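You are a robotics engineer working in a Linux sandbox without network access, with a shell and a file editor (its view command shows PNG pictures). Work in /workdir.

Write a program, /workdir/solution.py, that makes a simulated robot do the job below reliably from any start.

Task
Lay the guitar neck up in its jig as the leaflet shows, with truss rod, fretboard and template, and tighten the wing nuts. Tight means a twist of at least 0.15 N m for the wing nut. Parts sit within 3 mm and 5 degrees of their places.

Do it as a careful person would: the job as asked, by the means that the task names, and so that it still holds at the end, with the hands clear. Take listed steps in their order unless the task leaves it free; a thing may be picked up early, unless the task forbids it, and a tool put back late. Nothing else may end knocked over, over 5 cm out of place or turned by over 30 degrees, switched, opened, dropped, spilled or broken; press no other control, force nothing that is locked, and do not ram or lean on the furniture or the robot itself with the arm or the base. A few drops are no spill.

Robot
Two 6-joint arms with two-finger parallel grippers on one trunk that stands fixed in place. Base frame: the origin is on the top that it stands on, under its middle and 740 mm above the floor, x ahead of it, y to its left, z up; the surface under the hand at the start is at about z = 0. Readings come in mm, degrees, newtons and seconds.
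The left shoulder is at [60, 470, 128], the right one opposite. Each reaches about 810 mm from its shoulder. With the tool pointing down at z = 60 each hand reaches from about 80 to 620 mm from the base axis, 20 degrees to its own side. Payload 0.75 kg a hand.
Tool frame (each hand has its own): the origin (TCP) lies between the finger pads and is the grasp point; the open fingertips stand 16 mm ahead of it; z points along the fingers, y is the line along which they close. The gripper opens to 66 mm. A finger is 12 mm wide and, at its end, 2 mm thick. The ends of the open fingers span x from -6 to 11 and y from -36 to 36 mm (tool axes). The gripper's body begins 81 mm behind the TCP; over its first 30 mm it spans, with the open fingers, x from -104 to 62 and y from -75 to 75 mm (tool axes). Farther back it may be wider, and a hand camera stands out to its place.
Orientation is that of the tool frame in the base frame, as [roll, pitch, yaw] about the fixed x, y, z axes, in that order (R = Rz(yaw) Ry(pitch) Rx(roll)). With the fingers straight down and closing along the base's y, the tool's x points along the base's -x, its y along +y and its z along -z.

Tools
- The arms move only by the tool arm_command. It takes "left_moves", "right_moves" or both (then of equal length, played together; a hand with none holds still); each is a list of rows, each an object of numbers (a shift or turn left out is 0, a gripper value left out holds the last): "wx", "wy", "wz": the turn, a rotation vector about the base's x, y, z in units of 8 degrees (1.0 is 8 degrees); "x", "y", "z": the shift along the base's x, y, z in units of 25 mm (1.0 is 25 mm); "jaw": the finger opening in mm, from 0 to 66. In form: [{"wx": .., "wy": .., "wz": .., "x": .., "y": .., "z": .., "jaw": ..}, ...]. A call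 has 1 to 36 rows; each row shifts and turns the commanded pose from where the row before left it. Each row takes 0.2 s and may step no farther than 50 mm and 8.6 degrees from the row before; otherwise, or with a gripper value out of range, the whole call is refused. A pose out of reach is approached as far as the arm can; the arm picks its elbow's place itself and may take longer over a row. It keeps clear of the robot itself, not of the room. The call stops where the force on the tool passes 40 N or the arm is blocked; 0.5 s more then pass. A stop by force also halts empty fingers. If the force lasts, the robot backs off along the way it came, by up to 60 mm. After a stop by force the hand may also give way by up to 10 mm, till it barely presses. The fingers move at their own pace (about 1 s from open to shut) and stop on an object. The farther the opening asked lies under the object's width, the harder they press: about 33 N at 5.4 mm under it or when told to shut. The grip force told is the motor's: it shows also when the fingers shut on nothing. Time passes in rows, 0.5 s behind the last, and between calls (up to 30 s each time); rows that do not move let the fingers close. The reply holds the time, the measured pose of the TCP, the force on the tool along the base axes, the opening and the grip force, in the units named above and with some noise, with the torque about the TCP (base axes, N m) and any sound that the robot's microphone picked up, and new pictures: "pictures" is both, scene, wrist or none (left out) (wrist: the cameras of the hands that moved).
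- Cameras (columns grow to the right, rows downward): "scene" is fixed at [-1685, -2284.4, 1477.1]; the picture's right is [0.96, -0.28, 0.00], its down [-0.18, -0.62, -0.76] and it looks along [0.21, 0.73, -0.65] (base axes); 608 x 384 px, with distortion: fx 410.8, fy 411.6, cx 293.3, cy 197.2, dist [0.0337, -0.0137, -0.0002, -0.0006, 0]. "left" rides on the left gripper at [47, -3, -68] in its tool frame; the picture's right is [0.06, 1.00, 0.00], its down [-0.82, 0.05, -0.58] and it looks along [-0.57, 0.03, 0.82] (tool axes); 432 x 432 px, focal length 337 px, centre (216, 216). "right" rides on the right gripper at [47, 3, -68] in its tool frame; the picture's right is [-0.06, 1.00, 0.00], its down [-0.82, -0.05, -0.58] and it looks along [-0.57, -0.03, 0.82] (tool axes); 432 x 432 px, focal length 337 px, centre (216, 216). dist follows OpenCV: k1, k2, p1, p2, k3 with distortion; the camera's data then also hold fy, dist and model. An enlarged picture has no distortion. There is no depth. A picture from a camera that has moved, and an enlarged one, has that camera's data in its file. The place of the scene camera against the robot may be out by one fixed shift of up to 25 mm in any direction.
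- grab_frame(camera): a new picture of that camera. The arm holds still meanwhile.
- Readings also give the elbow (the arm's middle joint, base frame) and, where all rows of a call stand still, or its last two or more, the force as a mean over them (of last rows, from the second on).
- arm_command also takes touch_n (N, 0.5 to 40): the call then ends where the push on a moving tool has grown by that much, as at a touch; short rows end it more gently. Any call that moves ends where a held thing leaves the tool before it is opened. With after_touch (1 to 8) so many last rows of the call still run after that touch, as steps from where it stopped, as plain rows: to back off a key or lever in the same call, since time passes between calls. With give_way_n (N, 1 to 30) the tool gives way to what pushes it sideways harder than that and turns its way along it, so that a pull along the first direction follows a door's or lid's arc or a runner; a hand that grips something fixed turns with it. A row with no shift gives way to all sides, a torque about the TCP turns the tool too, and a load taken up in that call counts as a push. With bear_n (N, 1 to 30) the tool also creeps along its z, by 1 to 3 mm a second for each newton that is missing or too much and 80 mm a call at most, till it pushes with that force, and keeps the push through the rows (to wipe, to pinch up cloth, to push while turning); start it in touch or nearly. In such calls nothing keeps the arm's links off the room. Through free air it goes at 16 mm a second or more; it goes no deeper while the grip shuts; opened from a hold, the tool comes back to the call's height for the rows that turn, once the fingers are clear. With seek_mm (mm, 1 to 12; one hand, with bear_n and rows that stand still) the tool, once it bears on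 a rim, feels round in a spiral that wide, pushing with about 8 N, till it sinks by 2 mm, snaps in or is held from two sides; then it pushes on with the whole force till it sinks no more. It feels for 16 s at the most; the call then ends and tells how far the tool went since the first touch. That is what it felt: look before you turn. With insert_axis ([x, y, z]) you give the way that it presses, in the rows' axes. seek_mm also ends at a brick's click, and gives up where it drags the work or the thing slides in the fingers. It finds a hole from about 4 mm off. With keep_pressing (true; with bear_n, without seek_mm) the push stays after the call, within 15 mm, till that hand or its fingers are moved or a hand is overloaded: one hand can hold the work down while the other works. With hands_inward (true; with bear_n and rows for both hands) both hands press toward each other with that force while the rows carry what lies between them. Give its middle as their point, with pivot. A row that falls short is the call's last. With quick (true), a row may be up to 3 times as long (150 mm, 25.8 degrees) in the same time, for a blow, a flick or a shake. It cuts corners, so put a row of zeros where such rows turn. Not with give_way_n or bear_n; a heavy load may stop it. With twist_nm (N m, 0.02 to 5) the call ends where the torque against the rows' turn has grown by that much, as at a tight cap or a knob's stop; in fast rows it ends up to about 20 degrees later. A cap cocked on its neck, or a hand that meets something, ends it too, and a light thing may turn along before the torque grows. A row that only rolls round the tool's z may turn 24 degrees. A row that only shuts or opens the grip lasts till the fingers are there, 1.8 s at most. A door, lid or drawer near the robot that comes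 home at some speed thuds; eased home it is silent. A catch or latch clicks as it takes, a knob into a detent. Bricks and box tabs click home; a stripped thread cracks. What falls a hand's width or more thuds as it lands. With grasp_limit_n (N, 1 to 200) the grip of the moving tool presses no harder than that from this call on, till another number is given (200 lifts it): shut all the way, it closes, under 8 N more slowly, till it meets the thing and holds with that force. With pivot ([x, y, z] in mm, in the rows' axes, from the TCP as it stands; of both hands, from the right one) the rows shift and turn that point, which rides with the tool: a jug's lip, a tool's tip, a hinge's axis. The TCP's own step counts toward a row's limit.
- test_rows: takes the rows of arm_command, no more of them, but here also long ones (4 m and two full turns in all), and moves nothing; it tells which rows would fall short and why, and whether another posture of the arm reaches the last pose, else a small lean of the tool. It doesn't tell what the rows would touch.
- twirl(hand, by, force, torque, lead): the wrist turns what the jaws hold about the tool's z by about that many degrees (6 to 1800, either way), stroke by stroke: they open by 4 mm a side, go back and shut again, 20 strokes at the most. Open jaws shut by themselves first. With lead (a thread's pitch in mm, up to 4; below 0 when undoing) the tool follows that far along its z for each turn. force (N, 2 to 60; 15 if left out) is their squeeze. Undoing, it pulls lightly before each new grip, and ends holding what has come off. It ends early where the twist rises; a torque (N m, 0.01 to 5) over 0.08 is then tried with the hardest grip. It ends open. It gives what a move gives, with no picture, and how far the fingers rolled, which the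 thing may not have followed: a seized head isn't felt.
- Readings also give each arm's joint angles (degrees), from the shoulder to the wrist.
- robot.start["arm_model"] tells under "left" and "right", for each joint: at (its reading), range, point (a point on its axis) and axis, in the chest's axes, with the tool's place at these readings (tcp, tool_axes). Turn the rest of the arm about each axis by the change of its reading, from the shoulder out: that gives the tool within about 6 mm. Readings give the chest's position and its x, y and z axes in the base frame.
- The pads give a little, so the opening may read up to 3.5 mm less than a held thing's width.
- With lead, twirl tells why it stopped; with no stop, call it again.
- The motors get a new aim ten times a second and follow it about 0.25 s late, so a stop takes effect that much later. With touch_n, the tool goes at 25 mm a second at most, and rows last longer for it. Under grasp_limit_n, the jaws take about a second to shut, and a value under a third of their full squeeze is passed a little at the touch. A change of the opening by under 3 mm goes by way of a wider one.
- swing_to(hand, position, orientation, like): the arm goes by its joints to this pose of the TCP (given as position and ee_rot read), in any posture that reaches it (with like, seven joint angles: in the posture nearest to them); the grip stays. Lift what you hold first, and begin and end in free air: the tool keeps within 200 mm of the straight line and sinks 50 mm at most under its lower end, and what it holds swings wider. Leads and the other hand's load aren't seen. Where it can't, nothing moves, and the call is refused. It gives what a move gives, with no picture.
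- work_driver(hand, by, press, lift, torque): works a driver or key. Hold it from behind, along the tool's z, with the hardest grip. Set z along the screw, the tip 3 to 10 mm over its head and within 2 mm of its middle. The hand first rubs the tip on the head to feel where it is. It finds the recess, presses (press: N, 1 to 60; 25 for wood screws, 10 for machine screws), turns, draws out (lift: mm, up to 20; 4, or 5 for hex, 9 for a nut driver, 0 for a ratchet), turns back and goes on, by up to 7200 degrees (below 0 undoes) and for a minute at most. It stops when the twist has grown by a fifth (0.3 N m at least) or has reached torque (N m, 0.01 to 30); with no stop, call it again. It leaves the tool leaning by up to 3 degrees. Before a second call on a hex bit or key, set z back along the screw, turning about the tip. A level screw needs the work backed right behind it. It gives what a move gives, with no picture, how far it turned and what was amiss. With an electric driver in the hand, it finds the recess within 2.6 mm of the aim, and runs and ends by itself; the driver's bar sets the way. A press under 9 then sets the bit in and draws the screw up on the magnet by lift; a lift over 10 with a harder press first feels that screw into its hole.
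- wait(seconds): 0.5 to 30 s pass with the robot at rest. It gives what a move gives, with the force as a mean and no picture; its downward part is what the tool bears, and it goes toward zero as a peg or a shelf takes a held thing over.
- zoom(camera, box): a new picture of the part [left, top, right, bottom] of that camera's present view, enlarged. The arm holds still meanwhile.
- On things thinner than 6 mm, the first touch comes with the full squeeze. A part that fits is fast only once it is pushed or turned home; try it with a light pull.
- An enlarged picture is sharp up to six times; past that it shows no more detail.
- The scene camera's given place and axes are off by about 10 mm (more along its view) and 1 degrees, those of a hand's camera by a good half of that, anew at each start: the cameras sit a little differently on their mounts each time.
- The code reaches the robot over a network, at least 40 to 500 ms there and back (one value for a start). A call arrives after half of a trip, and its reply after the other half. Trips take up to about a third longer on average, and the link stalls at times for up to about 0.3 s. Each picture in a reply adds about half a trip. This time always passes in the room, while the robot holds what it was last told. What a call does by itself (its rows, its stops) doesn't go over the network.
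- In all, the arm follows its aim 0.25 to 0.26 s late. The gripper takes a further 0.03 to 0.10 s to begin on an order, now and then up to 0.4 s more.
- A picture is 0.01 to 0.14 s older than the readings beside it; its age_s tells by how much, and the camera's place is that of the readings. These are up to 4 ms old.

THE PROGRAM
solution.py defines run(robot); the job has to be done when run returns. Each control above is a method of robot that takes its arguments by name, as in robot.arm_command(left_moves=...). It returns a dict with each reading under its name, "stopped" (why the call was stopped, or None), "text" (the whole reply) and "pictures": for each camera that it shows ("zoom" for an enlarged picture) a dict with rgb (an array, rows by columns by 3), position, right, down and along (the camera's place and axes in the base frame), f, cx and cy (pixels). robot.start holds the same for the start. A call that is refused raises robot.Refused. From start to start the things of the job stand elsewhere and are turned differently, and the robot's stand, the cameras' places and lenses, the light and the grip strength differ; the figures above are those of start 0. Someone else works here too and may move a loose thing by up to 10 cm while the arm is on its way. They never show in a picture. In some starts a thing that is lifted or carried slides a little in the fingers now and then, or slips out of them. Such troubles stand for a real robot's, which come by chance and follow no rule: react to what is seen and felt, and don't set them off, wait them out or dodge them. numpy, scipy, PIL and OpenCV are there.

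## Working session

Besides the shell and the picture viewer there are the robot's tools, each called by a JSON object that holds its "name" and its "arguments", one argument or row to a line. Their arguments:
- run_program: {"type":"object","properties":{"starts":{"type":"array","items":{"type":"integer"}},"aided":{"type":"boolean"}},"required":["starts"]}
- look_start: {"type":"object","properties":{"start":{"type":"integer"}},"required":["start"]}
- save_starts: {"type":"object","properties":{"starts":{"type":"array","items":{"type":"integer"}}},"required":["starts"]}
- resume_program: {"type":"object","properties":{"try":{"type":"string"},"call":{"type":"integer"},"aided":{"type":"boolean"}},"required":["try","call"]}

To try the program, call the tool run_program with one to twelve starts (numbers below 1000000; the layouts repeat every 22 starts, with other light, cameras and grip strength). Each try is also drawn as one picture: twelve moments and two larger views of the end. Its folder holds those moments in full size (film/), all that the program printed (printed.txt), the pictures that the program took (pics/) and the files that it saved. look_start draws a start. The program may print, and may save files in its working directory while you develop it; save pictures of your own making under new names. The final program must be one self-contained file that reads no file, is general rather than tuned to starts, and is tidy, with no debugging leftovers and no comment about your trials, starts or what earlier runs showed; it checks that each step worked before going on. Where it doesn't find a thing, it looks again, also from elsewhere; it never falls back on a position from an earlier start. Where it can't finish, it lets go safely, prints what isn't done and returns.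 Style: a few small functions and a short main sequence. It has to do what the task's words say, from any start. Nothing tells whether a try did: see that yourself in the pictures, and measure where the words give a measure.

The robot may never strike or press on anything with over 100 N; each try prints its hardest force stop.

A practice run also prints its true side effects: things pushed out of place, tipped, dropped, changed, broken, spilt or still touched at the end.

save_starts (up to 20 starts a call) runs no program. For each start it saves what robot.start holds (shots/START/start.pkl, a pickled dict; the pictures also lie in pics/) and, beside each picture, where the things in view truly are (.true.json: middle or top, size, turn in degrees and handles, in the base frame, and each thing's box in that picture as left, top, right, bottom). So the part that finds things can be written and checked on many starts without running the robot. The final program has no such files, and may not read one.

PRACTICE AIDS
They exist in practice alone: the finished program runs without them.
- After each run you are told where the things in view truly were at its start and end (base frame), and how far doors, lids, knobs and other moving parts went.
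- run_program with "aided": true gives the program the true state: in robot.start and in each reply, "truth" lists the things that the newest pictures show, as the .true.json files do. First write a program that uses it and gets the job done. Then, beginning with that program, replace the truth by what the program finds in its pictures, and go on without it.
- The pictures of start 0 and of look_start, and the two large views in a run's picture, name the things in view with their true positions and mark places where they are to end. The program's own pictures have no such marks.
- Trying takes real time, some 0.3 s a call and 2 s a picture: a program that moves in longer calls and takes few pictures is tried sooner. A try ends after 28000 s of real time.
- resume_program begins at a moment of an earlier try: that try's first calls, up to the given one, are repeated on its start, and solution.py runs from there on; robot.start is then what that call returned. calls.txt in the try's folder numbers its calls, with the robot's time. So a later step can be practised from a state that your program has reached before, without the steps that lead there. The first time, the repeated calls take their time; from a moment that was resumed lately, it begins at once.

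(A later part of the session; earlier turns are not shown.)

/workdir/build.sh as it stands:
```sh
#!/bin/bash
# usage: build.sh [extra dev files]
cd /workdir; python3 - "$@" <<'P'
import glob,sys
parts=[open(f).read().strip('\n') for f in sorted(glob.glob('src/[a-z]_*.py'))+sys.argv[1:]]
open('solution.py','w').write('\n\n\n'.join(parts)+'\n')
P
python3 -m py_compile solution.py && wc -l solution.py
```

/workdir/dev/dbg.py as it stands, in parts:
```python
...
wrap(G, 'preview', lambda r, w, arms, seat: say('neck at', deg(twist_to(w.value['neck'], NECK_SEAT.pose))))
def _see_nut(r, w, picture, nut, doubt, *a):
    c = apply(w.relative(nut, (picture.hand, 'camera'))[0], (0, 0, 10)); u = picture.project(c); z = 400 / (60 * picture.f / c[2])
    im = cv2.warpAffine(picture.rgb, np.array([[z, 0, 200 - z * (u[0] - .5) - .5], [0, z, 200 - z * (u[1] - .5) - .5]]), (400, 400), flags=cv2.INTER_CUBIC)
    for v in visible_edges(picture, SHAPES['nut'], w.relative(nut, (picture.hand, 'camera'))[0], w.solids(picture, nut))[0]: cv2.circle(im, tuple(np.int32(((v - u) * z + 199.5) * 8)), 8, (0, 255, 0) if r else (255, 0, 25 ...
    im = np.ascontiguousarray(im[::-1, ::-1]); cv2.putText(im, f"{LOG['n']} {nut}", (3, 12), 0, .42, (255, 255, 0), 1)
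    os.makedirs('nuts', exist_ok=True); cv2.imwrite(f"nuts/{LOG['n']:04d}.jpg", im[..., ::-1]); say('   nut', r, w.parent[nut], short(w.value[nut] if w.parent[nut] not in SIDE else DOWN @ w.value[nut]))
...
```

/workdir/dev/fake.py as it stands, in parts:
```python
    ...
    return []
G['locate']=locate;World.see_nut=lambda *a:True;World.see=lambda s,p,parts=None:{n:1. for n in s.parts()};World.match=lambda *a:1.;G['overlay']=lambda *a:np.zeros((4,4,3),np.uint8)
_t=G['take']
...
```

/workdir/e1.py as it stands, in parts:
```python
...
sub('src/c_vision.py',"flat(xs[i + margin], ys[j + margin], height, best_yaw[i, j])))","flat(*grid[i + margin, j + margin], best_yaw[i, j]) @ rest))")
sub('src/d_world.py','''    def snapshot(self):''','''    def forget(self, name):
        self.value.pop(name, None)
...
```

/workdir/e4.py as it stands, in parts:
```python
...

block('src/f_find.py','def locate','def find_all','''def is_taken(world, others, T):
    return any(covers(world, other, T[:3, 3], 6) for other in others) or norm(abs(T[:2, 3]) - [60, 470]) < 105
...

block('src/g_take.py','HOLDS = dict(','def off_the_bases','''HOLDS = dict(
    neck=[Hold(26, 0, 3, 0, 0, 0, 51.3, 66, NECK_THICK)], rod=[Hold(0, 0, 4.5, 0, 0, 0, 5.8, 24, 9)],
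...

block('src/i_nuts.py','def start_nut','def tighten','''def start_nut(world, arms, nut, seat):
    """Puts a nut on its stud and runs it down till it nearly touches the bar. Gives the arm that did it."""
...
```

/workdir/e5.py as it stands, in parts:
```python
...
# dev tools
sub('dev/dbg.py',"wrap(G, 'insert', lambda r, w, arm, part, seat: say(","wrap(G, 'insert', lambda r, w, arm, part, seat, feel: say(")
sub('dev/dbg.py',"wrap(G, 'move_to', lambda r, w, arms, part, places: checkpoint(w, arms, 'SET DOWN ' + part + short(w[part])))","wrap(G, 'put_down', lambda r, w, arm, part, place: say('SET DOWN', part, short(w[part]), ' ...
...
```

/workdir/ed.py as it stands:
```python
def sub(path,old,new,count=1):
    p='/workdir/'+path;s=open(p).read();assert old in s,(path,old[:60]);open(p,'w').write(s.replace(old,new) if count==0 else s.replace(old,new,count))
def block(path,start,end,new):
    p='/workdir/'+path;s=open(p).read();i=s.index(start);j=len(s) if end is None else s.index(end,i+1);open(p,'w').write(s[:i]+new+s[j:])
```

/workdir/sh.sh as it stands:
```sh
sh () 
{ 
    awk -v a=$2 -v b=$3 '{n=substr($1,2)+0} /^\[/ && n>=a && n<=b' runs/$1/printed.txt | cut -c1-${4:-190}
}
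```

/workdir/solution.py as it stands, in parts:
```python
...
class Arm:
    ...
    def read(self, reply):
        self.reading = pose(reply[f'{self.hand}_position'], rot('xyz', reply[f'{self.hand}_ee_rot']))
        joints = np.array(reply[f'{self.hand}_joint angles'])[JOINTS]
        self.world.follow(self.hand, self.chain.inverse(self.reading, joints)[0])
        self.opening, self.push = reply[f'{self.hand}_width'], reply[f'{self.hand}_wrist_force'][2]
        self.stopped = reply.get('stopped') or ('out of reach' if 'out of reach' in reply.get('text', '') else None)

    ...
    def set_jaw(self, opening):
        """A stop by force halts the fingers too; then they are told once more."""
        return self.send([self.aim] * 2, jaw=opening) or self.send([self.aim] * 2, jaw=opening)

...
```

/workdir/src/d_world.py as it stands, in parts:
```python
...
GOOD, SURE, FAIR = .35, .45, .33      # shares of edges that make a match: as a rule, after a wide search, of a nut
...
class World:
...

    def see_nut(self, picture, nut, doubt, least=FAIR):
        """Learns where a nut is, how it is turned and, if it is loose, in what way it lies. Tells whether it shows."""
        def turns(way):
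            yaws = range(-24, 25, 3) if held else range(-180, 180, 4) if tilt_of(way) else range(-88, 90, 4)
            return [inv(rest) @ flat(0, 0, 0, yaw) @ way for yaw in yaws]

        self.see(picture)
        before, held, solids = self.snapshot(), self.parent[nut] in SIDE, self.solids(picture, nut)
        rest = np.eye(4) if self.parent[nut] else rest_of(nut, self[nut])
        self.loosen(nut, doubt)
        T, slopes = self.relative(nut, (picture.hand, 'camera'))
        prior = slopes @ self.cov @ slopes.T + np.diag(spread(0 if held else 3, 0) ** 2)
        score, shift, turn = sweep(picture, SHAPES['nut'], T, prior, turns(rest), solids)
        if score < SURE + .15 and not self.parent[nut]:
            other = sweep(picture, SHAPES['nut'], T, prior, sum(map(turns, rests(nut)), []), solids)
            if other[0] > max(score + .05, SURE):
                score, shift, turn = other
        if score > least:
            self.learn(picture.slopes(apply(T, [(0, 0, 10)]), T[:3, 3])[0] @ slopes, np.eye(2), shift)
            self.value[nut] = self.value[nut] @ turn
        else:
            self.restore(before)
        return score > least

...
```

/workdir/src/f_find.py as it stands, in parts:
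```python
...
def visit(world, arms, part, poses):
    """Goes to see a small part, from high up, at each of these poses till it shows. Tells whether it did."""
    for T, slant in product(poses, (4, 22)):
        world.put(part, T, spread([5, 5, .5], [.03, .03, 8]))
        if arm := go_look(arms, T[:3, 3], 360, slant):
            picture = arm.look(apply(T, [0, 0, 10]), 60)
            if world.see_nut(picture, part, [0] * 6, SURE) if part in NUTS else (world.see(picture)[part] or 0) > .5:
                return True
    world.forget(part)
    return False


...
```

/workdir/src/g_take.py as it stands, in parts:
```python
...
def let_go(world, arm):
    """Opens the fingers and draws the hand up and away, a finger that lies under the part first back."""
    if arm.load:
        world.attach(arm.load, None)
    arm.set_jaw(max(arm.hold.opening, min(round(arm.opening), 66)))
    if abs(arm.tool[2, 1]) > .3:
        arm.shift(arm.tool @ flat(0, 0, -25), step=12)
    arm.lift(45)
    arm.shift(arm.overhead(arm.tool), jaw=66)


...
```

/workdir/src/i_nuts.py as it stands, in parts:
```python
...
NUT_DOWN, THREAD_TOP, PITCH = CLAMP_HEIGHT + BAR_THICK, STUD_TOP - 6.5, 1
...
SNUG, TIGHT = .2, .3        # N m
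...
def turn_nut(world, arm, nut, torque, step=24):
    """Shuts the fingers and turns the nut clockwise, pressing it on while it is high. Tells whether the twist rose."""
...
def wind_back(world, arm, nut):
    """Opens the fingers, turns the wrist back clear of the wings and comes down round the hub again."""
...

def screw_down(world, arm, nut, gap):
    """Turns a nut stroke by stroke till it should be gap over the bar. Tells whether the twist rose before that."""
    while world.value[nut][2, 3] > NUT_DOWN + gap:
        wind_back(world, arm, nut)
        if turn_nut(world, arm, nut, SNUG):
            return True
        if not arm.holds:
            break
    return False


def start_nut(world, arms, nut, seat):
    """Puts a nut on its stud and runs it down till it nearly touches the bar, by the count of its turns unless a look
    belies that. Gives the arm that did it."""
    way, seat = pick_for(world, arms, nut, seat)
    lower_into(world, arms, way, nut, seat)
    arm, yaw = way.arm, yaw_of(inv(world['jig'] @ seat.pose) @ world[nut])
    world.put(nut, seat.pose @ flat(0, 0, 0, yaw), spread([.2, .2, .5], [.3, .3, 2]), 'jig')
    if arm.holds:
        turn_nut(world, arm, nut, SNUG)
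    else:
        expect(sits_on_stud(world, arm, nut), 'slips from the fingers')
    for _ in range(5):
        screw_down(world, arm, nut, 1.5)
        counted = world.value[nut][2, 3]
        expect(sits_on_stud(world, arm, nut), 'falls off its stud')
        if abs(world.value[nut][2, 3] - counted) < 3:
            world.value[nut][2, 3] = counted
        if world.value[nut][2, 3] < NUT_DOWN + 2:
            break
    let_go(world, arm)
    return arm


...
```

```bash
cd /workdir && . ./sh.sh; sh 035_start82 518 535 200; ls runs/035_start82/pics | awk -F_ '$1>=518 && $1<=640' | grep png | tr '\n' ' '; python3 - <<'P'
import cv2,glob,numpy as np
fs=[f for f in sorted(glob.glob('/workdir/runs/035_start82/pics/*_left.png')) if 525<=int(f.split('/')[-1][:3])<=625]
ims=[cv2.putText(np.ascontiguousarray(cv2.imread(f)[::-1,::-1]),f.split('/')[-1],(3,14),0,.5,(0,255,255),1) for f in fs][:12]
while len(ims)%4: ims.append(np.zeros_like(ims[0]))
cv2.imwrite('/workdir/pics/a.png',np.vstack([np.hstack(ims[i:i+4]) for i in range(0,len(ims),4)]))
P
```

```text
[518 843s] jaw 66 tool [420.06  69.05 149.95] give [-2.88 -0.53 -6.68  0.72  0.52 -0.06] F [-7.2, 6.6, -1.8] M [-0.02, -0.09, 0.03] w 65.8
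[518 843s] plan nut 1 (194.7,420.1,-0.0 yaw 100.46 tilt 0.00) ('left', 14.2, '(-7.2,-2.6,15.9 yaw -160.00 tilt 30.00)', '(215.0,0.0,0.0 yaw -30.00 tilt 0.00)')
[520 845s] look left 
[520 845s] sweep 0.70 [-2 -2] (0.0,0.0,0.0 yaw 0.00 tilt 0.00)
[520 845s]    nut True None (194.0,420.2,0.0 yaw 100.46 tilt 0.00)
[520 845s]     TRUE nut 1 [192.0, 422.0, 9.0] yaw 100.0 tilt 0 z [0.0, 18.0] est (194.0,420.2,0.0 yaw 100.46 tilt 0.00)
[521 847s] jaw 28 tool [238.06 343.11 148.25] give [ 0.35 -4.12 -1.74  0.27  0.02 -0.35] F [2.9, -3.8, 0.4] M [-0.01, 0.08, -0.03] w 27.7
[523 849s] jaw 28 tool [237.96 343.21 148.15] give [ 0.26 -4.02 -1.84  0.27  0.02 -0.35] F [2.4, -4.1, 0.8] M [-0.03, 0.04, -0.06] w 27.7
[525 850s] look left 
[525 850s] sweep 0.11 [-40  -2] (0.0,0.0,0.0 yaw 8.00 tilt 0.00)
[525 850s] sweep 0.12 [-33  -4] (6.0,6.2,10.9 yaw -44.00 tilt 120.00)
[525 850s]    nut False None (194.0,420.2,0.0 yaw 100.46 tilt 0.00)
[525 850s]     TRUE nut 1 [135.0, 451.0, 9.0] yaw 107.0 tilt 0 z [0.0, 18.0] est (194.0,420.2,0.0 yaw 100.46 tilt 0.00)
[525 850s] MISHAP Mishap is not where it was in make_sure < take < fetch < pick_for < start_nut < persist < fit_nuts < run < <module> < _run_code < _run_modul
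[526 852s] jaw 28 tool [200.97 412.65  57.89] give [ 1.6  -3.13  1.4  -0.16 -0.82  0.15] F [-0.3, -1.0, 1.5] M [-0.04, -0.03, 0.11] w 27.7
[527 854s] lift 45.0 tool [204.65 410.2  106.96] give [-2.01  0.46 -3.44  0.49  0.18  0.07] F [-0.2, -0.4, -2.9] M [-0.06, -0.1, -0.02] w 27.7
[530 857s] look left jig:0.85 neck:0.32 board:0.83 bar 1:1.00
[532 858s] look left jig:0.85 neck:0.39 board:0.84 bar 1:1.00
[534 859s] look left jig:0.80 neck:0.24 board:0.79 bar 1:1.00
[534 859s] search 0.79:111,501,118 0.68:84,415,49 0.62:306,408,63 0.54:327,417,174 0.51:118,478,-61 0.45:307,370,-61
[534 859s] guesses nut 1 (306.0,407.7,0.0 yaw 62.68 tilt 0.00) (327.0,416.7,0.0 yaw 174.11 tilt 0.00) (307.5,370.2,0.0 yaw -60.54 tilt 0.00) (307.5,320.7,0.0 yaw -116.25 tilt 0.00) (307.5,289.2,0.0 ya
518_zoom.png 524_left.png 527_left.png 528_zoom.png 566_zoom.png 575_zoom.png 580_zoom.png 585_left.png 587_left.png 589_left.png 591_zoom.png 593_zoom.png 595_zoom.png 597_zoom.png 599_zoom.png 601_zoom.png 603_zoom.png 605_zoom.png 607_zoom.png 609_zoom.png 612_left.png 614_left.png 616_left.png 618_left.png 620_left.png 623_right.png 625_right.png 627_right.png 629_right.png 631_right.png 634_zoom.png 636_zoom.png 638_zoom.png 640_zoom.png 
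```

View /workdir/pics/a.png

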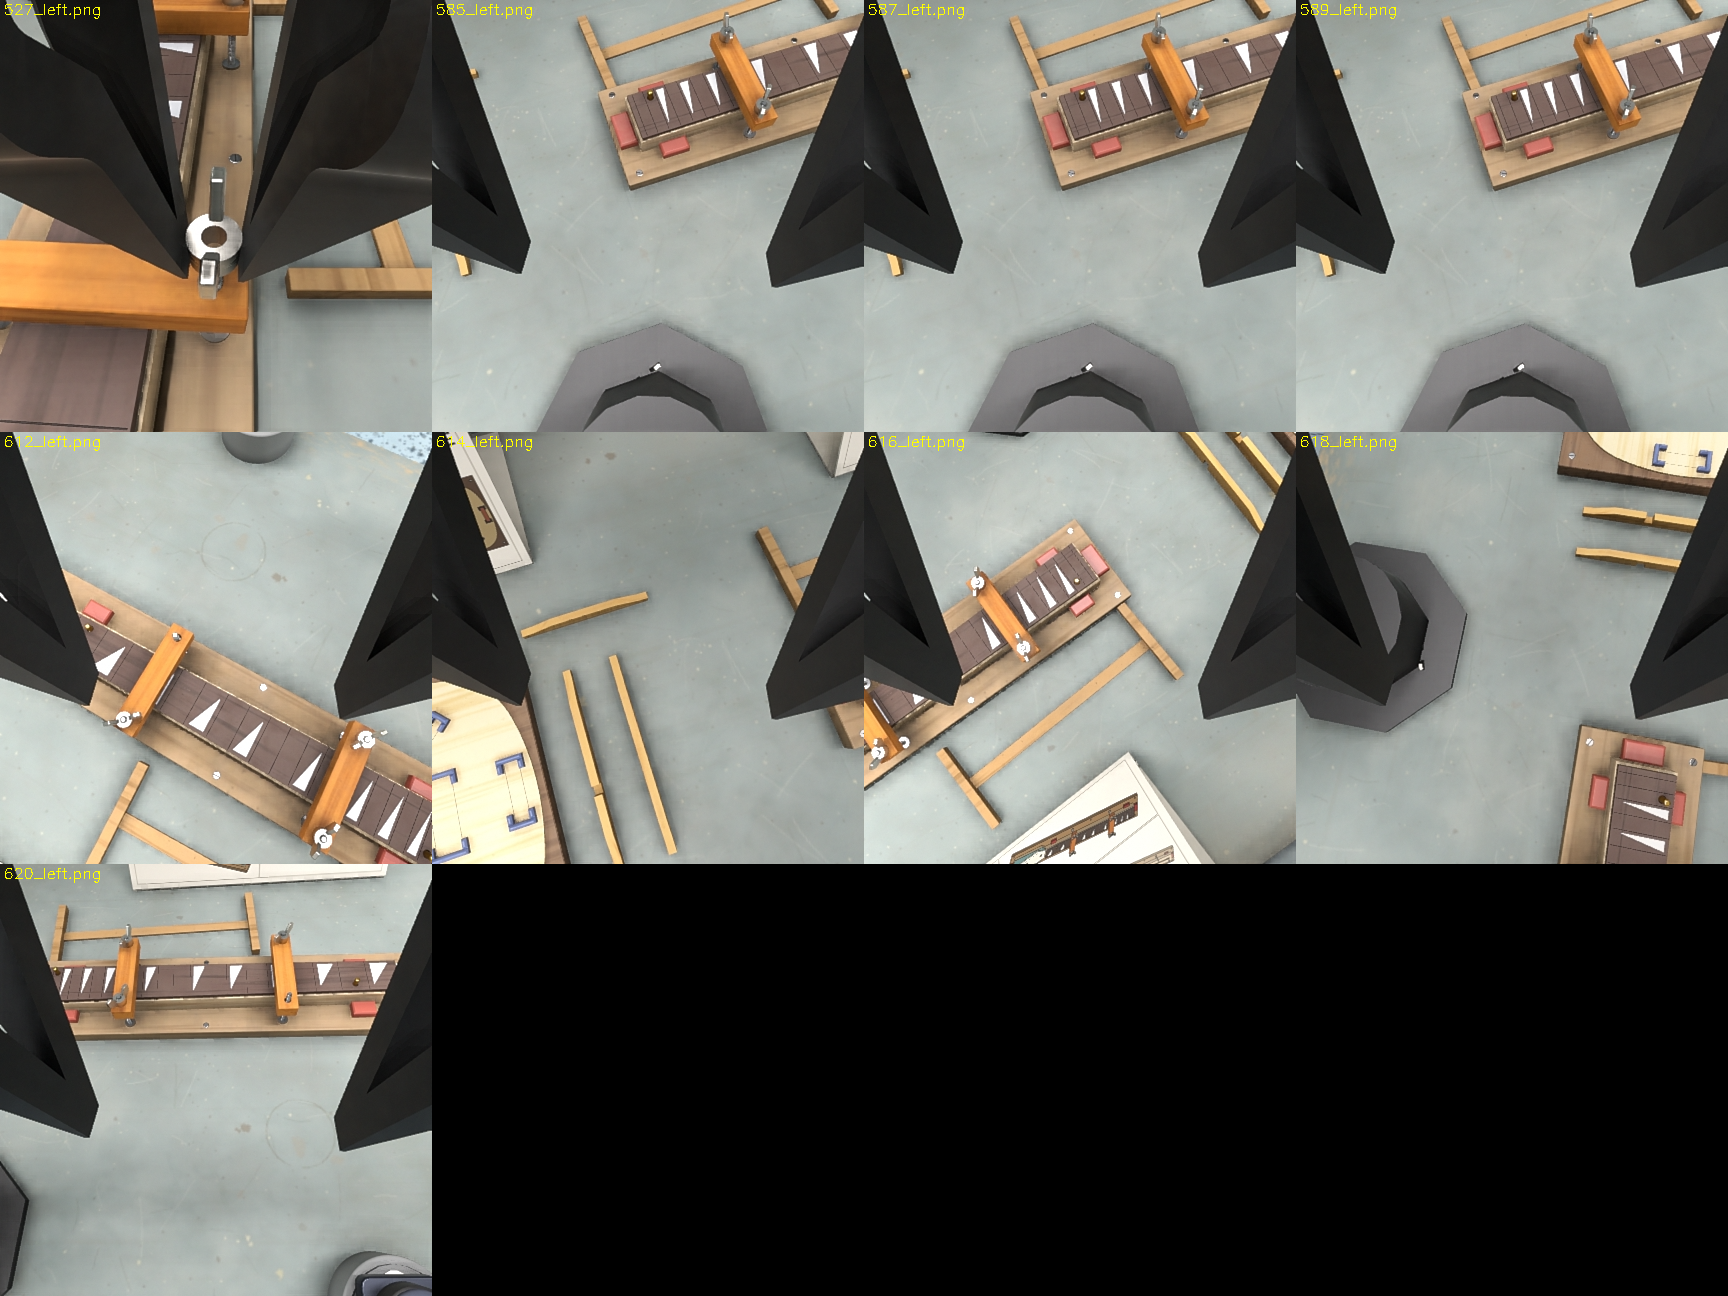

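```bash
cd /workdir && python3 - <<'P'
from ed import *
sub('src/d_world.py','def see_nut(self, picture, nut, doubt, least=FAIR):','def see_nut(self, picture, nut, doubt=np.zeros(6), least=FAIR):')
sub('src/f_find.py','world.see_nut(picture, part, [0] * 6, SURE)','world.see_nut(picture, part, least=SURE)')
sub('src/g_take.py','arm.set_jaw(max(arm.hold.opening, min(round(arm.opening), 66)))','arm.set_jaw(max(arm.hold.opening if arm.hold else 66, min(round(arm.opening), 66)))')
block('src/i_nuts.py','def screw_down(','def start_nut(','''def screw_down(world, arm, nut, gap):
    """Turns a nut stroke by stroke till it should be gap over the bar. Tells whether the twist rose before that."""
    for _ in range(30):
        if world.value[nut][2, 3] <= NUT_DOWN + gap:
            break
        wind_back(world, arm, nut)
        if turn_nut(world, arm, nut, SNUG):
            return True
        if not arm.holds:
            break
    return False


''')
sub('dev/dbg.py','def _see_nut(r, w, picture, nut, doubt, *a):','def _see_nut(r, w, picture, nut, *a, **k):')
sub('dev/fake.py','World.see_nut=lambda *a:True','World.see_nut=lambda *a,**k:True')
P
awk 'length>120{print FILENAME": "FNR}' src/*.py; ./build.sh && export OMP_NUM_THREADS=1 && python3 dev/fake.py 0 && python3 dev/fake.py 1; python3 -m pyflakes solution.py 2>&1 | head; python3 - <<'P'
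import ast,re
src=open('/workdir/solution.py').read();t=ast.parse(src)
names=[n.name for n in ast.walk(t) if isinstance(n,(ast.FunctionDef,ast.ClassDef))]+[x.id for n in t.body if isinstance(n,ast.Assign) for tg in n.targets for x in ast.walk(tg) if isinstance(x,ast.Name)]
print('unused:',[n for n in names if len(re.findall(r'\b'+n+r'\b',src))<2])
print(sorted(((n.end_lineno-n.lineno+1,n.name) for n in ast.walk(t) if isinstance(n,ast.FunctionDef)),reverse=True)[:10], len([n for n in ast.walk(t) if isinstance(n,ast.FunctionDef)]))
P
grep -n -i -E "print|open\(|pickle|truth|trial|debug" solution.py; grep -hi -oE "sound[^/]*|crack[^/]*|thud[^/]*" runs/03[45]*/printed.txt | sort | uniq -c | sort -rn | head
```

```text
1983 solution.py
python3.13: No module named pyflakes
unused: ['__getitem__', 'OTHER']
[(28, 'take'), (28, 'search'), (27, 'grips'), (26, 'find_edges'), (25, 'edge_fit'), (23, 'see_nut'), (22, 'line_up'), (21, 'visible_edges'), (21, 'start_nut'), (21, 'close_in')] 192
1980:        print(f'Stopped: {trouble}. Not done: {", ".join(left_to_do)}.')
```

```bash
cd /workdir && sed -i "/^OTHER = /d" src/a_geometry.py && grep -n OTHER src/*.py dev/dbg.py; ./build.sh && export OMP_NUM_THREADS=1 && python3 dev/fake.py 0 && python3 dev/fake.py 1; grep -h NOTE runs/03[45]*/printed.txt | sed 's/^[^]]*] //; s/[0-9.-]\+/N/g' | cut -c1-170 | sort | uniq -c | sort -rn | head -14; cp solution.py final_candidate_036.py
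```

```text
1982 solution.py
    169 NOTE arm_command stopped in row N (left hand): the torque grew by the amount asked; the commanded pose is now the measured one stopped in row N (left hand): the torque gr
     35 NOTE arm_command stopped in row N (right hand): the torque grew by the amount asked; the commanded pose is now the measured one stopped in row N (right hand): the torque 
      8 NOTE arm_command stopped in row N (right hand): it sank and bears again, or is held from two sides; the commanded pose is now the measured one the right tool went since t
      3 NOTE arm_command stopped in row N (left hand): the held thing left the tool; the commanded pose is now the measured one stopped in row N (left hand): the held thing left 
      2 NOTE arm_command stopped in row N (right hand): the held thing left the tool; the commanded pose is now the measured one stopped in row N (right hand): the held thing lef
      2 NOTE arm_command None the right tool went since the first touch: [N, N, N]
      1 NOTE swing_to stopped (right hand): the held thing left the tool; the commanded pose is now the measured one stopped (right hand): the held thing left the tool; the comma
      1 NOTE arm_command None right hand out of reach, approached as far as the arm can: row N (row N: the arm can't take that pose from this posture; short by N mm and N degrees
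```

{"name": "run_program", "arguments": {
  "starts": [94,95,96,97,98,99,100,101,102,103,104,105]
}}

```text
start 94: the program ran to its end; ended at 1518 s after 770 calls; force stops 0; side effects: none; picture: runs/036_start94/film.png
truly, at the start (base frame, mm): routed neck blank middle [182.0, -6.0, 13.0], turned -97.0 degrees; truss rod middle [455.0, 321.0, 17.0], turned -89.0 degrees; locating pin middle [333.0, -261.0, 22.0], turned 115.0 degrees; locating pin middle [373.0, -242.0, 22.0], turned 115.0 degrees; drilled fretboard middle [518.0, 322.0, 15.0], turned -89.0 degrees; peghead template middle [498.0, -146.0, 15.0], turned -114.0 degrees; clamp bar middle [505.0, 34.0, 8.0], turned -94.0 degrees; clamp bar middle [520.0, -16.0, 8.0], turned -84.0 degrees; fretboard rest middle [493.0, 322.0, 6.0], turned -89.0 degrees; pin block middle [353.0, -252.0, 9.0], turned -65.0 degrees; template rest middle [499.0, -145.0, 6.0], turned -114.0 degrees; leaflet middle [699.0, 166.0, 133.0], turned -90.0 degrees
truly, at the end (base frame, mm): routed neck blank middle [368.0, 163.0, 31.0], turned -90.0 degrees; locating pin middle [383.0, 465.0, 43.0], turned -59.0 degrees; drilled fretboard middle [367.0, 257.0, 43.0], turned -90.0 degrees; peghead template middle [366.0, -67.0, 37.0], turned -90.0 degrees; clamp bar middle [368.0, 370.0, 54.0], turned -90.0 degrees; clamp bar middle [367.0, 170.0, 54.0], turned -91.0 degrees; wing nut middle [414.0, 370.0, 71.0], turned 121.0 degrees; wing nut middle [322.0, 170.0, 71.0], turned 128.0 degrees; wing nut middle [322.0, 370.0, 71.0], turned -11.0 degrees; pin block middle [353.0, -251.0, 9.0], turned -65.0 degrees; string pack middle [318.0, -610.0, 9.0], turned -93.0 degrees; fretboard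 rest middle [493.0, 322.0, 6.0], turned -89.0 degrees; upper cross brace middle [368.0, 705.0, 8.0], turned 0.0 degrees; template rest middle [499.0, -145.0, 6.0], turned -114.0 degrees; leaflet middle [507.0, -720.0, 133.0], turned -90.0 degrees; lower cross brace middle [368.0, 755.0, 8.0], turned 0.0 degrees

start 95: the program ran to its end; ended at 1253 s after 729 calls; force stops 0; side effects: none; picture: runs/036_start95/film.png
truly, at the start (base frame, mm): routed neck blank middle [215.0, 145.0, 13.0], turned -93.0 degrees; truss rod middle [468.0, 236.0, 17.0], turned -88.0 degrees; drilled fretboard middle [531.0, 238.0, 15.0], turned -88.0 degrees; peghead template middle [560.0, -280.0, 15.0], turned -69.0 degrees; clamp bar middle [517.0, -70.0, 8.0], turned -87.0 degrees; clamp bar middle [510.0, -116.0, 8.0], turned -89.0 degrees; fretboard rest middle [506.0, 237.0, 6.0], turned -88.0 degrees; leaflet middle [691.0, 51.0, 133.0], turned -91.0 degrees; upper cross brace middle [368.0, 605.0, 8.0], turned 0.0 degrees
truly, at the end (base frame, mm): routed neck blank middle [367.0, 63.0, 31.0], turned -90.0 degrees; drilled fretboard middle [367.0, 155.0, 43.0], turned -90.0 degrees; peghead template middle [367.0, -167.0, 37.0], turned -90.0 degrees; clamp bar middle [368.0, 269.0, 54.0], turned 90.0 degrees; clamp bar middle [367.0, 69.0, 54.0], turned -90.0 degrees; wing nut middle [322.0, 70.0, 71.0], turned 126.0 degrees; wing nut middle [414.0, 70.0, 71.0], turned 90.0 degrees; pin block middle [232.0, -302.0, 9.0], turned -114.0 degrees; upper cross brace middle [368.0, 605.0, 8.0], turned 0.0 degrees; lower cross brace middle [368.0, 655.0, 8.0], turned 0.0 degrees; fretboard rest middle [506.0, 237.0, 6.0], turned -88.0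 degrees; string pack middle [318.0, -710.0, 9.0], turned -93.0 degrees; template rest middle [561.0, -279.0, 6.0], turned -69.0 degrees; straight brace middle [518.0, 620.0, 8.0], turned -90.0 degrees

start 96: the program ran to its end; ended at 1342 s after 741 calls; force stops 0; side effects: none; picture: runs/036_start96/film.png
truly, at the start (base frame, mm): routed neck blank middle [171.0, -18.0, 13.0], turned 94.0 degrees; truss rod middle [461.0, 125.0, 17.0], turned -88.0 degrees; drilled fretboard middle [524.0, 127.0, 15.0], turned -88.0 degrees; peghead template middle [568.0, -348.0, 15.0], turned -106.0 degrees; clamp bar middle [508.0, -162.0, 8.0], turned -93.0 degrees; clamp bar middle [513.0, -215.0, 8.0], turned -90.0 degrees; fretboard rest middle [499.0, 126.0, 6.0], turned -88.0 degrees; leaflet middle [697.0, -8.0, 133.0], turned -91.0 degrees; pin block middle [334.0, -463.0, 9.0], turned -80.0 degrees
truly, at the end (base frame, mm): routed neck blank middle [368.0, -37.0, 31.0], turned -90.0 degrees; drilled fretboard middle [367.0, 55.0, 43.0], turned -90.0 degrees; peghead template middle [367.0, -268.0, 37.0], turned -90.0 degrees; clamp bar middle [367.0, 170.0, 54.0], turned 90.0 degrees; clamp bar middle [367.0, -30.0, 54.0], turned -89.0 degrees; wing nut middle [414.0, -30.0, 71.0], turned 31.0 degrees; wing nut middle [414.0, 170.0, 71.0], turned -45.0 degrees; wing nut middle [322.0, -30.0, 71.0], turned 101.0 degrees; pin block middle [337.0, -462.0, 9.0], turned -80.0 degrees; upper cross brace middle [368.0, 505.0, 8.0], turned 0.0 degrees; lower cross brace middle [368.0, 555.0, 8.0], turned 0.0 degrees; template rest middle [569.0, -348.0, 6.0], turned -106.0 degrees; fretboard rest middle [499.0, 126.0, 6.0], turned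 -88.0 degrees

start 97: the program ran to its end; ended at 1344 s after 817 calls; force stops 0; side effects: none; picture: runs/036_start97/film.png
truly, at the start (base frame, mm): routed neck blank middle [151.0, -5.0, 13.0], turned 96.0 degrees; truss rod middle [474.0, 150.0, 17.0], turned -93.0 degrees; drilled fretboard middle [536.0, 146.0, 15.0], turned -93.0 degrees; peghead template middle [555.0, -386.0, 15.0], turned -115.0 degrees; clamp bar middle [507.0, -117.0, 8.0], turned -92.0 degrees; clamp bar middle [507.0, -194.0, 8.0], turned -84.0 degrees; fretboard rest middle [512.0, 147.0, 6.0], turned -93.0 degrees; leaflet middle [692.0, -30.0, 133.0], turned -90.0 degrees; pin block middle [340.0, -484.0, 9.0], turned -63.0 degrees; template rest middle [556.0, -385.0, 6.0], turned -115.0 degrees
truly, at the end (base frame, mm): routed neck blank middle [368.0, -37.0, 31.0], turned -90.0 degrees; locating pin middle [354.0, -120.0, 43.0], turned -59.0 degrees; drilled fretboard middle [369.0, 55.0, 43.0], turned -90.0 degrees; peghead template middle [366.0, -267.0, 37.0], turned -90.0 degrees; clamp bar middle [367.0, 169.0, 54.0], turned 90.0 degrees; clamp bar middle [368.0, -30.0, 57.0], turned -89.0 degrees; wing nut middle [322.0, -30.0, 69.0], turned 129.0 degrees; pin block middle [340.0, -484.0, 9.0], turned -63.0 degrees; upper cross brace middle [368.0, 505.0, 8.0], turned 0.0 degrees; template rest middle [556.0, -385.0, 6.0], turned -115.0 degrees; fretboard rest middle [511.0, 147.0, 6.0], turned -93.0 degrees
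Stopped: not tight: nut 1. Not done: wing nuts.

start 98: the program ran to its end; ended at 727 s after 502 calls; force stops 0; side effects: none; picture: runs/036_start98/film.png
truly, at the start (base frame, mm): routed neck blank middle [235.0, -42.0, 13.0], turned -91.0 degrees; truss rod middle [465.0, 125.0, 17.0], turned -86.0 degrees; drilled fretboard middle [528.0, 130.0, 15.0], turned -86.0 degrees; peghead template middle [492.0, -364.0, 15.0], turned -89.0 degrees; clamp bar middle [495.0, -182.0, 8.0], turned -130.0 degrees; clamp bar middle [611.0, -349.0, 8.0], turned 174.0 degrees; fretboard rest middle [503.0, 128.0, 6.0], turned -86.0 degrees; leaflet middle [692.0, -30.0, 133.0], turned -90.0 degrees; pin block middle [298.0, -468.0, 9.0], turned -73.0 degrees
truly, at the end (base frame, mm): routed neck blank middle [368.0, -38.0, 31.0], turned -90.0 degrees; locating pin middle [383.0, 264.0, 43.0], turned 138.0 degrees; drilled fretboard middle [368.0, 54.0, 43.0], turned -90.0 degrees; peghead template middle [368.0, -268.0, 37.0], turned -90.0 degrees; clamp bar middle [368.0, 169.0, 54.0], turned -90.0 degrees; clamp bar middle [367.0, -30.0, 54.0], turned -90.0 degrees; wing nut middle [322.0, 170.0, 72.0], turned 178.0 degrees; wing nut middle [119.0, 14.0, 9.0], turned -150.0 degrees; wing nut middle [414.0, 170.0, 72.0], turned 142.0 degrees; pin block middle [300.0, -467.0, 9.0], turned -73.0 degrees; upper cross brace middle [368.0, 505.0, 8.0], turned 0.0 degrees; template rest middle [493.0, -363.0, 6.0], turned -89.0 degrees
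Stopped: row 2 steps farther than a row can; nothing moved. Not done: wing nuts.

start 99: the program ran to its end; ended at 1336 s after 738 calls; force stops 0; side effects: none; picture: runs/036_start99/film.png
truly, at the start (base frame, mm): routed neck blank middle [231.0, -7.0, 13.0], turned -90.0 degrees; truss rod middle [481.0, 157.0, 17.0], turned -90.0 degrees; drilled fretboard middle [544.0, 157.0, 15.0], turned -90.0 degrees; peghead template middle [556.0, -362.0, 15.0], turned -112.0 degrees; clamp bar middle [514.0, -163.0, 8.0], turned -82.0 degrees; clamp bar middle [506.0, -231.0, 8.0], turned -87.0 degrees; fretboard rest middle [519.0, 157.0, 6.0], turned -90.0 degrees; pin block middle [384.0, -456.0, 9.0], turned -74.0 degrees; template rest middle [557.0, -362.0, 6.0], turned -112.0 degrees; leaflet middle [692.0, -30.0, 133.0], turned -90.0 degrees
truly, at the end (base frame, mm): routed neck blank middle [368.0, -37.0, 31.0], turned -90.0 degrees; drilled fretboard middle [368.0, 55.0, 43.0], turned -90.0 degrees; peghead template middle [367.0, -267.0, 37.0], turned -90.0 degrees; clamp bar middle [367.0, 169.0, 54.0], turned 90.0 degrees; clamp bar middle [367.0, -30.0, 54.0], turned -90.0 degrees; wing nut middle [322.0, -30.0, 71.0], turned 122.0 degrees; wing nut middle [414.0, -30.0, 71.0], turned 0.0 degrees; wing nut middle [414.0, 170.0, 71.0], turned 133.0 degrees; pin block middle [385.0, -456.0, 9.0], turned -74.0 degrees; upper cross brace middle [368.0, 505.0, 8.0], turned 0.0 degrees; lower cross brace middle [368.0, 555.0, 8.0], turned 0.0 degrees; template rest middle [557.0, -361.0, 6.0], turned -112.0 degrees; fretboard rest middle [519.0, 157.0, 6.0], turned -90.0 degrees

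start 100: the program ran to its end; ended at 1352 s after 821 calls; force stops 0; side effects: none; picture: runs/036_start100/film.png
truly, at the start (base frame, mm): routed neck blank middle [155.0, 74.0, 13.0], turned 81.0 degrees; truss rod middle [467.0, 125.0, 17.0], turned -85.0 degrees; locating pin middle [378.0, -461.0, 22.0], turned 84.0 degrees; locating pin middle [422.0, -465.0, 22.0], turned 84.0 degrees; drilled fretboard middle [530.0, 129.0, 15.0], turned -85.0 degrees; peghead template middle [502.0, -356.0, 15.0], turned -90.0 degrees; clamp bar middle [489.0, -189.0, 8.0], turned 18.0 degrees; clamp bar middle [658.0, -300.0, 8.0], turned 155.0 degrees; fretboard rest middle [505.0, 127.0, 6.0], turned -85.0 degrees; leaflet middle [698.0, 9.0, 133.0], turned -89.0 degrees; pin block middle [400.0, -463.0, 9.0], turned -96.0 degrees
truly, at the end (base frame, mm): routed neck blank middle [368.0, -38.0, 31.0], turned -90.0 degrees; drilled fretboard middle [368.0, 55.0, 43.0], turned -90.0 degrees; peghead template middle [367.0, -268.0, 37.0], turned -90.0 degrees; clamp bar middle [367.0, 170.0, 54.0], turned -89.0 degrees; clamp bar middle [369.0, -29.0, 54.0], turned 90.0 degrees; wing nut middle [414.0, 170.0, 71.0], turned 90.0 degrees; wing nut middle [322.0, -30.0, 71.0], turned 72.0 degrees; pin block middle [401.0, -463.0, 9.0], turned -96.0 degrees; upper cross brace middle [368.0, 505.0, 8.0], turned 0.0 degrees; template rest middle [503.0, -355.0, 6.0], turned -90.0 degrees; fretboard rest middle [505.0, 127.0, 6.0], turned -85.0 degrees

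start 101: the program ran to its end; ended at 1192 s after 714 calls; force stops 0; side effects: none; picture: runs/036_start101/film.png
truly, at the start (base frame, mm): routed neck blank middle [178.0, 5.0, 13.0], turned -79.0 degrees; truss rod middle [474.0, 345.0, 17.0], turned -91.0 degrees; locating pin middle [339.0, -221.0, 22.0], turned 90.0 degrees; locating pin middle [383.0, -220.0, 22.0], turned 90.0 degrees; drilled fretboard middle [537.0, 343.0, 15.0], turned -91.0 degrees; peghead template middle [517.0, -189.0, 15.0], turned -101.0 degrees; clamp bar middle [509.0, 73.0, 8.0], turned -84.0 degrees; clamp bar middle [509.0, -49.0, 8.0], turned -94.0 degrees; wing nut middle [391.0, 622.0, 9.0], turned 121.0 degrees; pin block middle [361.0, -221.0, 9.0], turned -90.0 degrees; fretboard rest middle [512.0, 344.0, 6.0], turned -91.0 degrees; template rest middle [518.0, -188.0, 6.0], turned -101.0 degrees; upper cross brace middle [368.0, 705.0, 8.0], turned 0.0 degrees; leaflet middle [694.0, 188.0, 133.0], turned -92.0 degrees
truly, at the end (base frame, mm): routed neck blank middle [368.0, 163.0, 31.0], turned -90.0 degrees; locating pin middle [384.0, 465.0, 43.0], turned 116.0 degrees; drilled fretboard middle [369.0, 255.0, 43.0], turned -90.0 degrees; peghead template middle [367.0, -67.0, 37.0], turned -90.0 degrees; clamp bar middle [369.0, 370.0, 54.0], turned -90.0 degrees; clamp bar middle [368.0, 171.0, 54.0], turned -90.0 degrees; wing nut middle [322.0, 370.0, 71.0], turned 112.0 degrees; wing nut middle [322.0, 170.0, 71.0], turned -83.0 degrees; wing nut middle [414.0, 170.0, 71.0], turned -27.0 degrees; pin block middle [360.0, -218.0, 9.0], turned -88.0 degrees; string pack middle [318.0, -610.0, 9.0], turned -93.0 degrees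; fretboard rest middle [511.0, 344.0, 6.0], turned -91.0 degrees; upper cross brace middle [368.0, 705.0, 8.0], turned 0.0 degrees; template rest middle [518.0, -188.0, 6.0], turned -101.0 degrees; lower cross brace middle [368.0, 755.0, 8.0], turned 0.0 degrees; leaflet middle [507.0, -720.0, 133.0], turned -90.0 degrees

start 102: the program ran to its end; ended at 1243 s after 770 calls; force stops 0; side effects: none; picture: runs/036_start102/film.png
truly, at the start (base frame, mm): routed neck blank middle [182.0, 24.0, 13.0], turned 102.0 degrees; truss rod middle [458.0, 227.0, 17.0], turned -88.0 degrees; drilled fretboard middle [521.0, 228.0, 15.0], turned -88.0 degrees; peghead template middle [494.0, -303.0, 15.0], turned -94.0 degrees; clamp bar middle [514.0, -68.0, 8.0], turned -78.0 degrees; clamp bar middle [589.0, -221.0, 8.0], turned 168.0 degrees; fretboard rest middle [496.0, 228.0, 6.0], turned -88.0 degrees; pin block middle [323.0, -357.0, 9.0], turned -101.0 degrees; leaflet middle [692.0, 70.0, 133.0], turned -90.0 degrees
truly, at the end (base frame, mm): routed neck blank middle [369.0, 62.0, 31.0], turned -90.0 degrees; drilled fretboard middle [368.0, 154.0, 43.0], turned -90.0 degrees; peghead template middle [367.0, -168.0, 37.0], turned -90.0 degrees; clamp bar middle [367.0, 269.0, 54.0], turned 90.0 degrees; clamp bar middle [367.0, 70.0, 54.0], turned 89.0 degrees; wing nut middle [414.0, 270.0, 71.0], turned 90.0 degrees; wing nut middle [322.0, 70.0, 71.0], turned -113.0 degrees; pin block middle [322.0, -356.0, 9.0], turned -102.0 degrees; upper cross brace middle [368.0, 605.0, 8.0], turned 0.0 degrees; template rest middle [495.0, -302.0, 6.0], turned -94.0 degrees; lower cross brace middle [368.0, 655.0, 8.0], turned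 0.0 degrees; fretboard rest middle [496.0, 228.0, 6.0], turned -88.0 degrees; straight brace middle [518.0, 620.0, 8.0], turned -90.0 degrees

start 103: the program ran to its end; ended at 1228 s after 764 calls; force stops 0; side effects: none; picture: runs/036_start103/film.png
truly, at the start (base frame, mm): routed neck blank middle [219.0, -86.0, 13.0], turned -94.0 degrees; truss rod middle [467.0, 189.0, 17.0], turned -89.0 degrees; drilled fretboard middle [530.0, 190.0, 15.0], turned -89.0 degrees; peghead template middle [532.0, -321.0, 15.0], turned -83.0 degrees; clamp bar middle [526.0, -98.0, 8.0], turned -104.0 degrees; clamp bar middle [519.0, -160.0, 8.0], turned -91.0 degrees; fretboard rest middle [505.0, 189.0, 6.0], turned -89.0 degrees; pin block middle [390.0, -431.0, 9.0], turned -79.0 degrees; leaflet middle [698.0, 43.0, 133.0], turned -90.0 degrees
truly, at the end (base frame, mm): routed neck blank middle [368.0, 13.0, 31.0], turned -90.0 degrees; drilled fretboard middle [368.0, 105.0, 43.0], turned -90.0 degrees; peghead template middle [366.0, -217.0, 37.0], turned -90.0 degrees; clamp bar middle [367.0, 219.0, 54.0], turned 90.0 degrees; clamp bar middle [367.0, 21.0, 54.0], turned -90.0 degrees; wing nut middle [322.0, 20.0, 72.0], turned -93.0 degrees; wing nut middle [414.0, 220.0, 71.0], turned 89.0 degrees; pin block middle [392.0, -430.0, 9.0], turned -79.0 degrees; template rest middle [532.0, -320.0, 6.0], turned -83.0 degrees; fretboard rest middle [505.0, 189.0, 6.0], turned -89.0 degrees; string pack middle [318.0, -760.0, 9.0], turned -93.0 degrees

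start 104: the program ran to its end; ended at 1356 s after 739 calls; force stops 0; side effects: none; picture: runs/036_start104/film.png
truly, at the start (base frame, mm): routed neck blank middle [240.0, 54.0, 13.0], turned -90.0 degrees; truss rod middle [462.0, 248.0, 17.0], turned -87.0 degrees; drilled fretboard middle [525.0, 251.0, 15.0], turned -87.0 degrees; peghead template middle [507.0, -262.0, 15.0], turned -77.0 degrees; clamp bar middle [523.0, -94.0, 8.0], turned 154.0 degrees; clamp bar middle [611.0, -248.0, 8.0], turned 175.0 degrees; fretboard rest middle [500.0, 250.0, 6.0], turned -87.0 degrees; pin block middle [372.0, -353.0, 9.0], turned -97.0 degrees; leaflet middle [694.0, 88.0, 133.0], turned -88.0 degrees
truly, at the end (base frame, mm): routed neck blank middle [368.0, 62.0, 31.0], turned -90.0 degrees; drilled fretboard middle [368.0, 155.0, 43.0], turned -90.0 degrees; peghead template middle [367.0, -168.0, 37.0], turned -90.0 degrees; clamp bar middle [367.0, 269.0, 54.0], turned -90.0 degrees; clamp bar middle [367.0, 70.0, 54.0], turned 90.0 degrees; wing nut middle [414.0, 70.0, 71.0], turned -33.0 degrees; wing nut middle [322.0, 70.0, 71.0], turned -54.0 degrees; wing nut middle [414.0, 270.0, 71.0], turned -92.0 degrees; pin block middle [370.0, -353.0, 9.0], turned -98.0 degrees; upper cross brace middle [368.0, 605.0, 8.0], turned 0.0 degrees; lower cross brace middle [368.0, 655.0, 8.0], turned 0.0 degrees; fretboard rest middle [500.0, 250.0, 6.0], turned -87.0 degrees; template rest middle [508.0, -261.0, 6.0], turned -77.0 degrees; string pack middle [318.0, -710.0, 9.0], turned -93.0 degrees

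start 105: the program ran to its end; ended at 1389 s after 766 calls; force stops 0; side effects: none; picture: runs/036_start105/film.png
truly, at the start (base frame, mm): routed neck blank middle [145.0, -12.0, 13.0], turned 89.0 degrees; truss rod middle [465.0, 130.0, 17.0], turned -90.0 degrees; drilled fretboard middle [528.0, 130.0, 15.0], turned -90.0 degrees; peghead template middle [509.0, -342.0, 15.0], turned -111.0 degrees; clamp bar middle [508.0, -157.0, 8.0], turned -95.0 degrees; clamp bar middle [260.0, -146.0, 8.0], turned 178.0 degrees; wing nut middle [608.0, 231.0, 9.0], turned 64.0 degrees; template rest middle [511.0, -341.0, 6.0], turned -111.0 degrees; pin block middle [335.0, -457.0, 9.0], turned -113.0 degrees; fretboard rest middle [503.0, 130.0, 6.0], turned -90.0 degrees; leaflet middle [692.0, -30.0, 133.0], turned -90.0 degrees
truly, at the end (base frame, mm): routed neck blank middle [368.0, -38.0, 31.0], turned -90.0 degrees; drilled fretboard middle [367.0, 55.0, 43.0], turned -90.0 degrees; peghead template middle [366.0, -268.0, 37.0], turned -90.0 degrees; clamp bar middle [367.0, -30.0, 54.0], turned -91.0 degrees; clamp bar middle [367.0, 170.0, 54.0], turned -90.0 degrees; wing nut middle [322.0, -30.0, 71.0], turned -112.0 degrees; wing nut middle [414.0, -30.0, 71.0], turned 80.0 degrees; pin block middle [338.0, -458.0, 9.0], turned -113.0 degrees; upper cross brace middle [368.0, 505.0, 8.0], turned 0.0 degrees; lower cross brace middle [368.0, 555.0, 8.0], turned 0.0 degrees; template rest middle [511.0, -341.0, 6.0], turned -111.0 degrees; straight brace middle [518.0, 520.0, 8.0], turned -90.0 degrees; fretboard rest middle [503.0, 130.0, 6.0], turned -90.0 degrees
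```

```bash
cd /workdir && ls runs | tail -15 && ls runs/036_start97 runs/036_start98 && cat runs/036_start97/printed.txt runs/036_start98/printed.txt && wc -l runs/036_start97/calls.txt runs/036_start98/calls.txt && tail -30 runs/036_start98/calls.txt | cut -c1-260
```

```text
035_start91
035_start92
035_start93
036_start100
036_start101
036_start102
036_start103
036_start104
036_start105
036_start94
036_start95
036_start96
036_start97
036_start98
036_start99
runs/036_start97:
calls.txt
film
film.png
pics
printed.txt
solution.py

runs/036_start98:
calls.txt
film
film.png
pics
printed.txt
solution.py
Stopped: not tight: nut 1. Not done: wing nuts.
Stopped: row 2 steps farther than a row can; nothing moved. Not done: wing nuts.
  817 runs/036_start97/calls.txt
  501 runs/036_start98/calls.txt
 1318 total
472 676.4 s arm_command
473 678.0 s arm_command
474 681.0 s arm_command
475 684.2 s arm_command
476 685.7 s arm_command
477 688.7 s arm_command
478 691.9 s arm_command
479 693.5 s arm_command
480 696.5 s arm_command
481 698.1 s arm_command
482 698.1 s zoom
483 699.3 s arm_command
484 701.3 s arm_command
485 702.4 s arm_command
486 705.6 s swing_to
487 707.7 s swing_to
488 707.8 s zoom
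489 709.8 s arm_command
490 711.2 s arm_command
491 711.2 s zoom
492 713.4 s arm_command
493 715.0 s arm_command
494 716.6 s arm_command
495 718.6 s arm_command
496 718.6 s zoom
497 721.0 s arm_command
498 722.0 s arm_command
499 723.8 s arm_command
500 725.2 s arm_command
501 727.2 s swing_to
```

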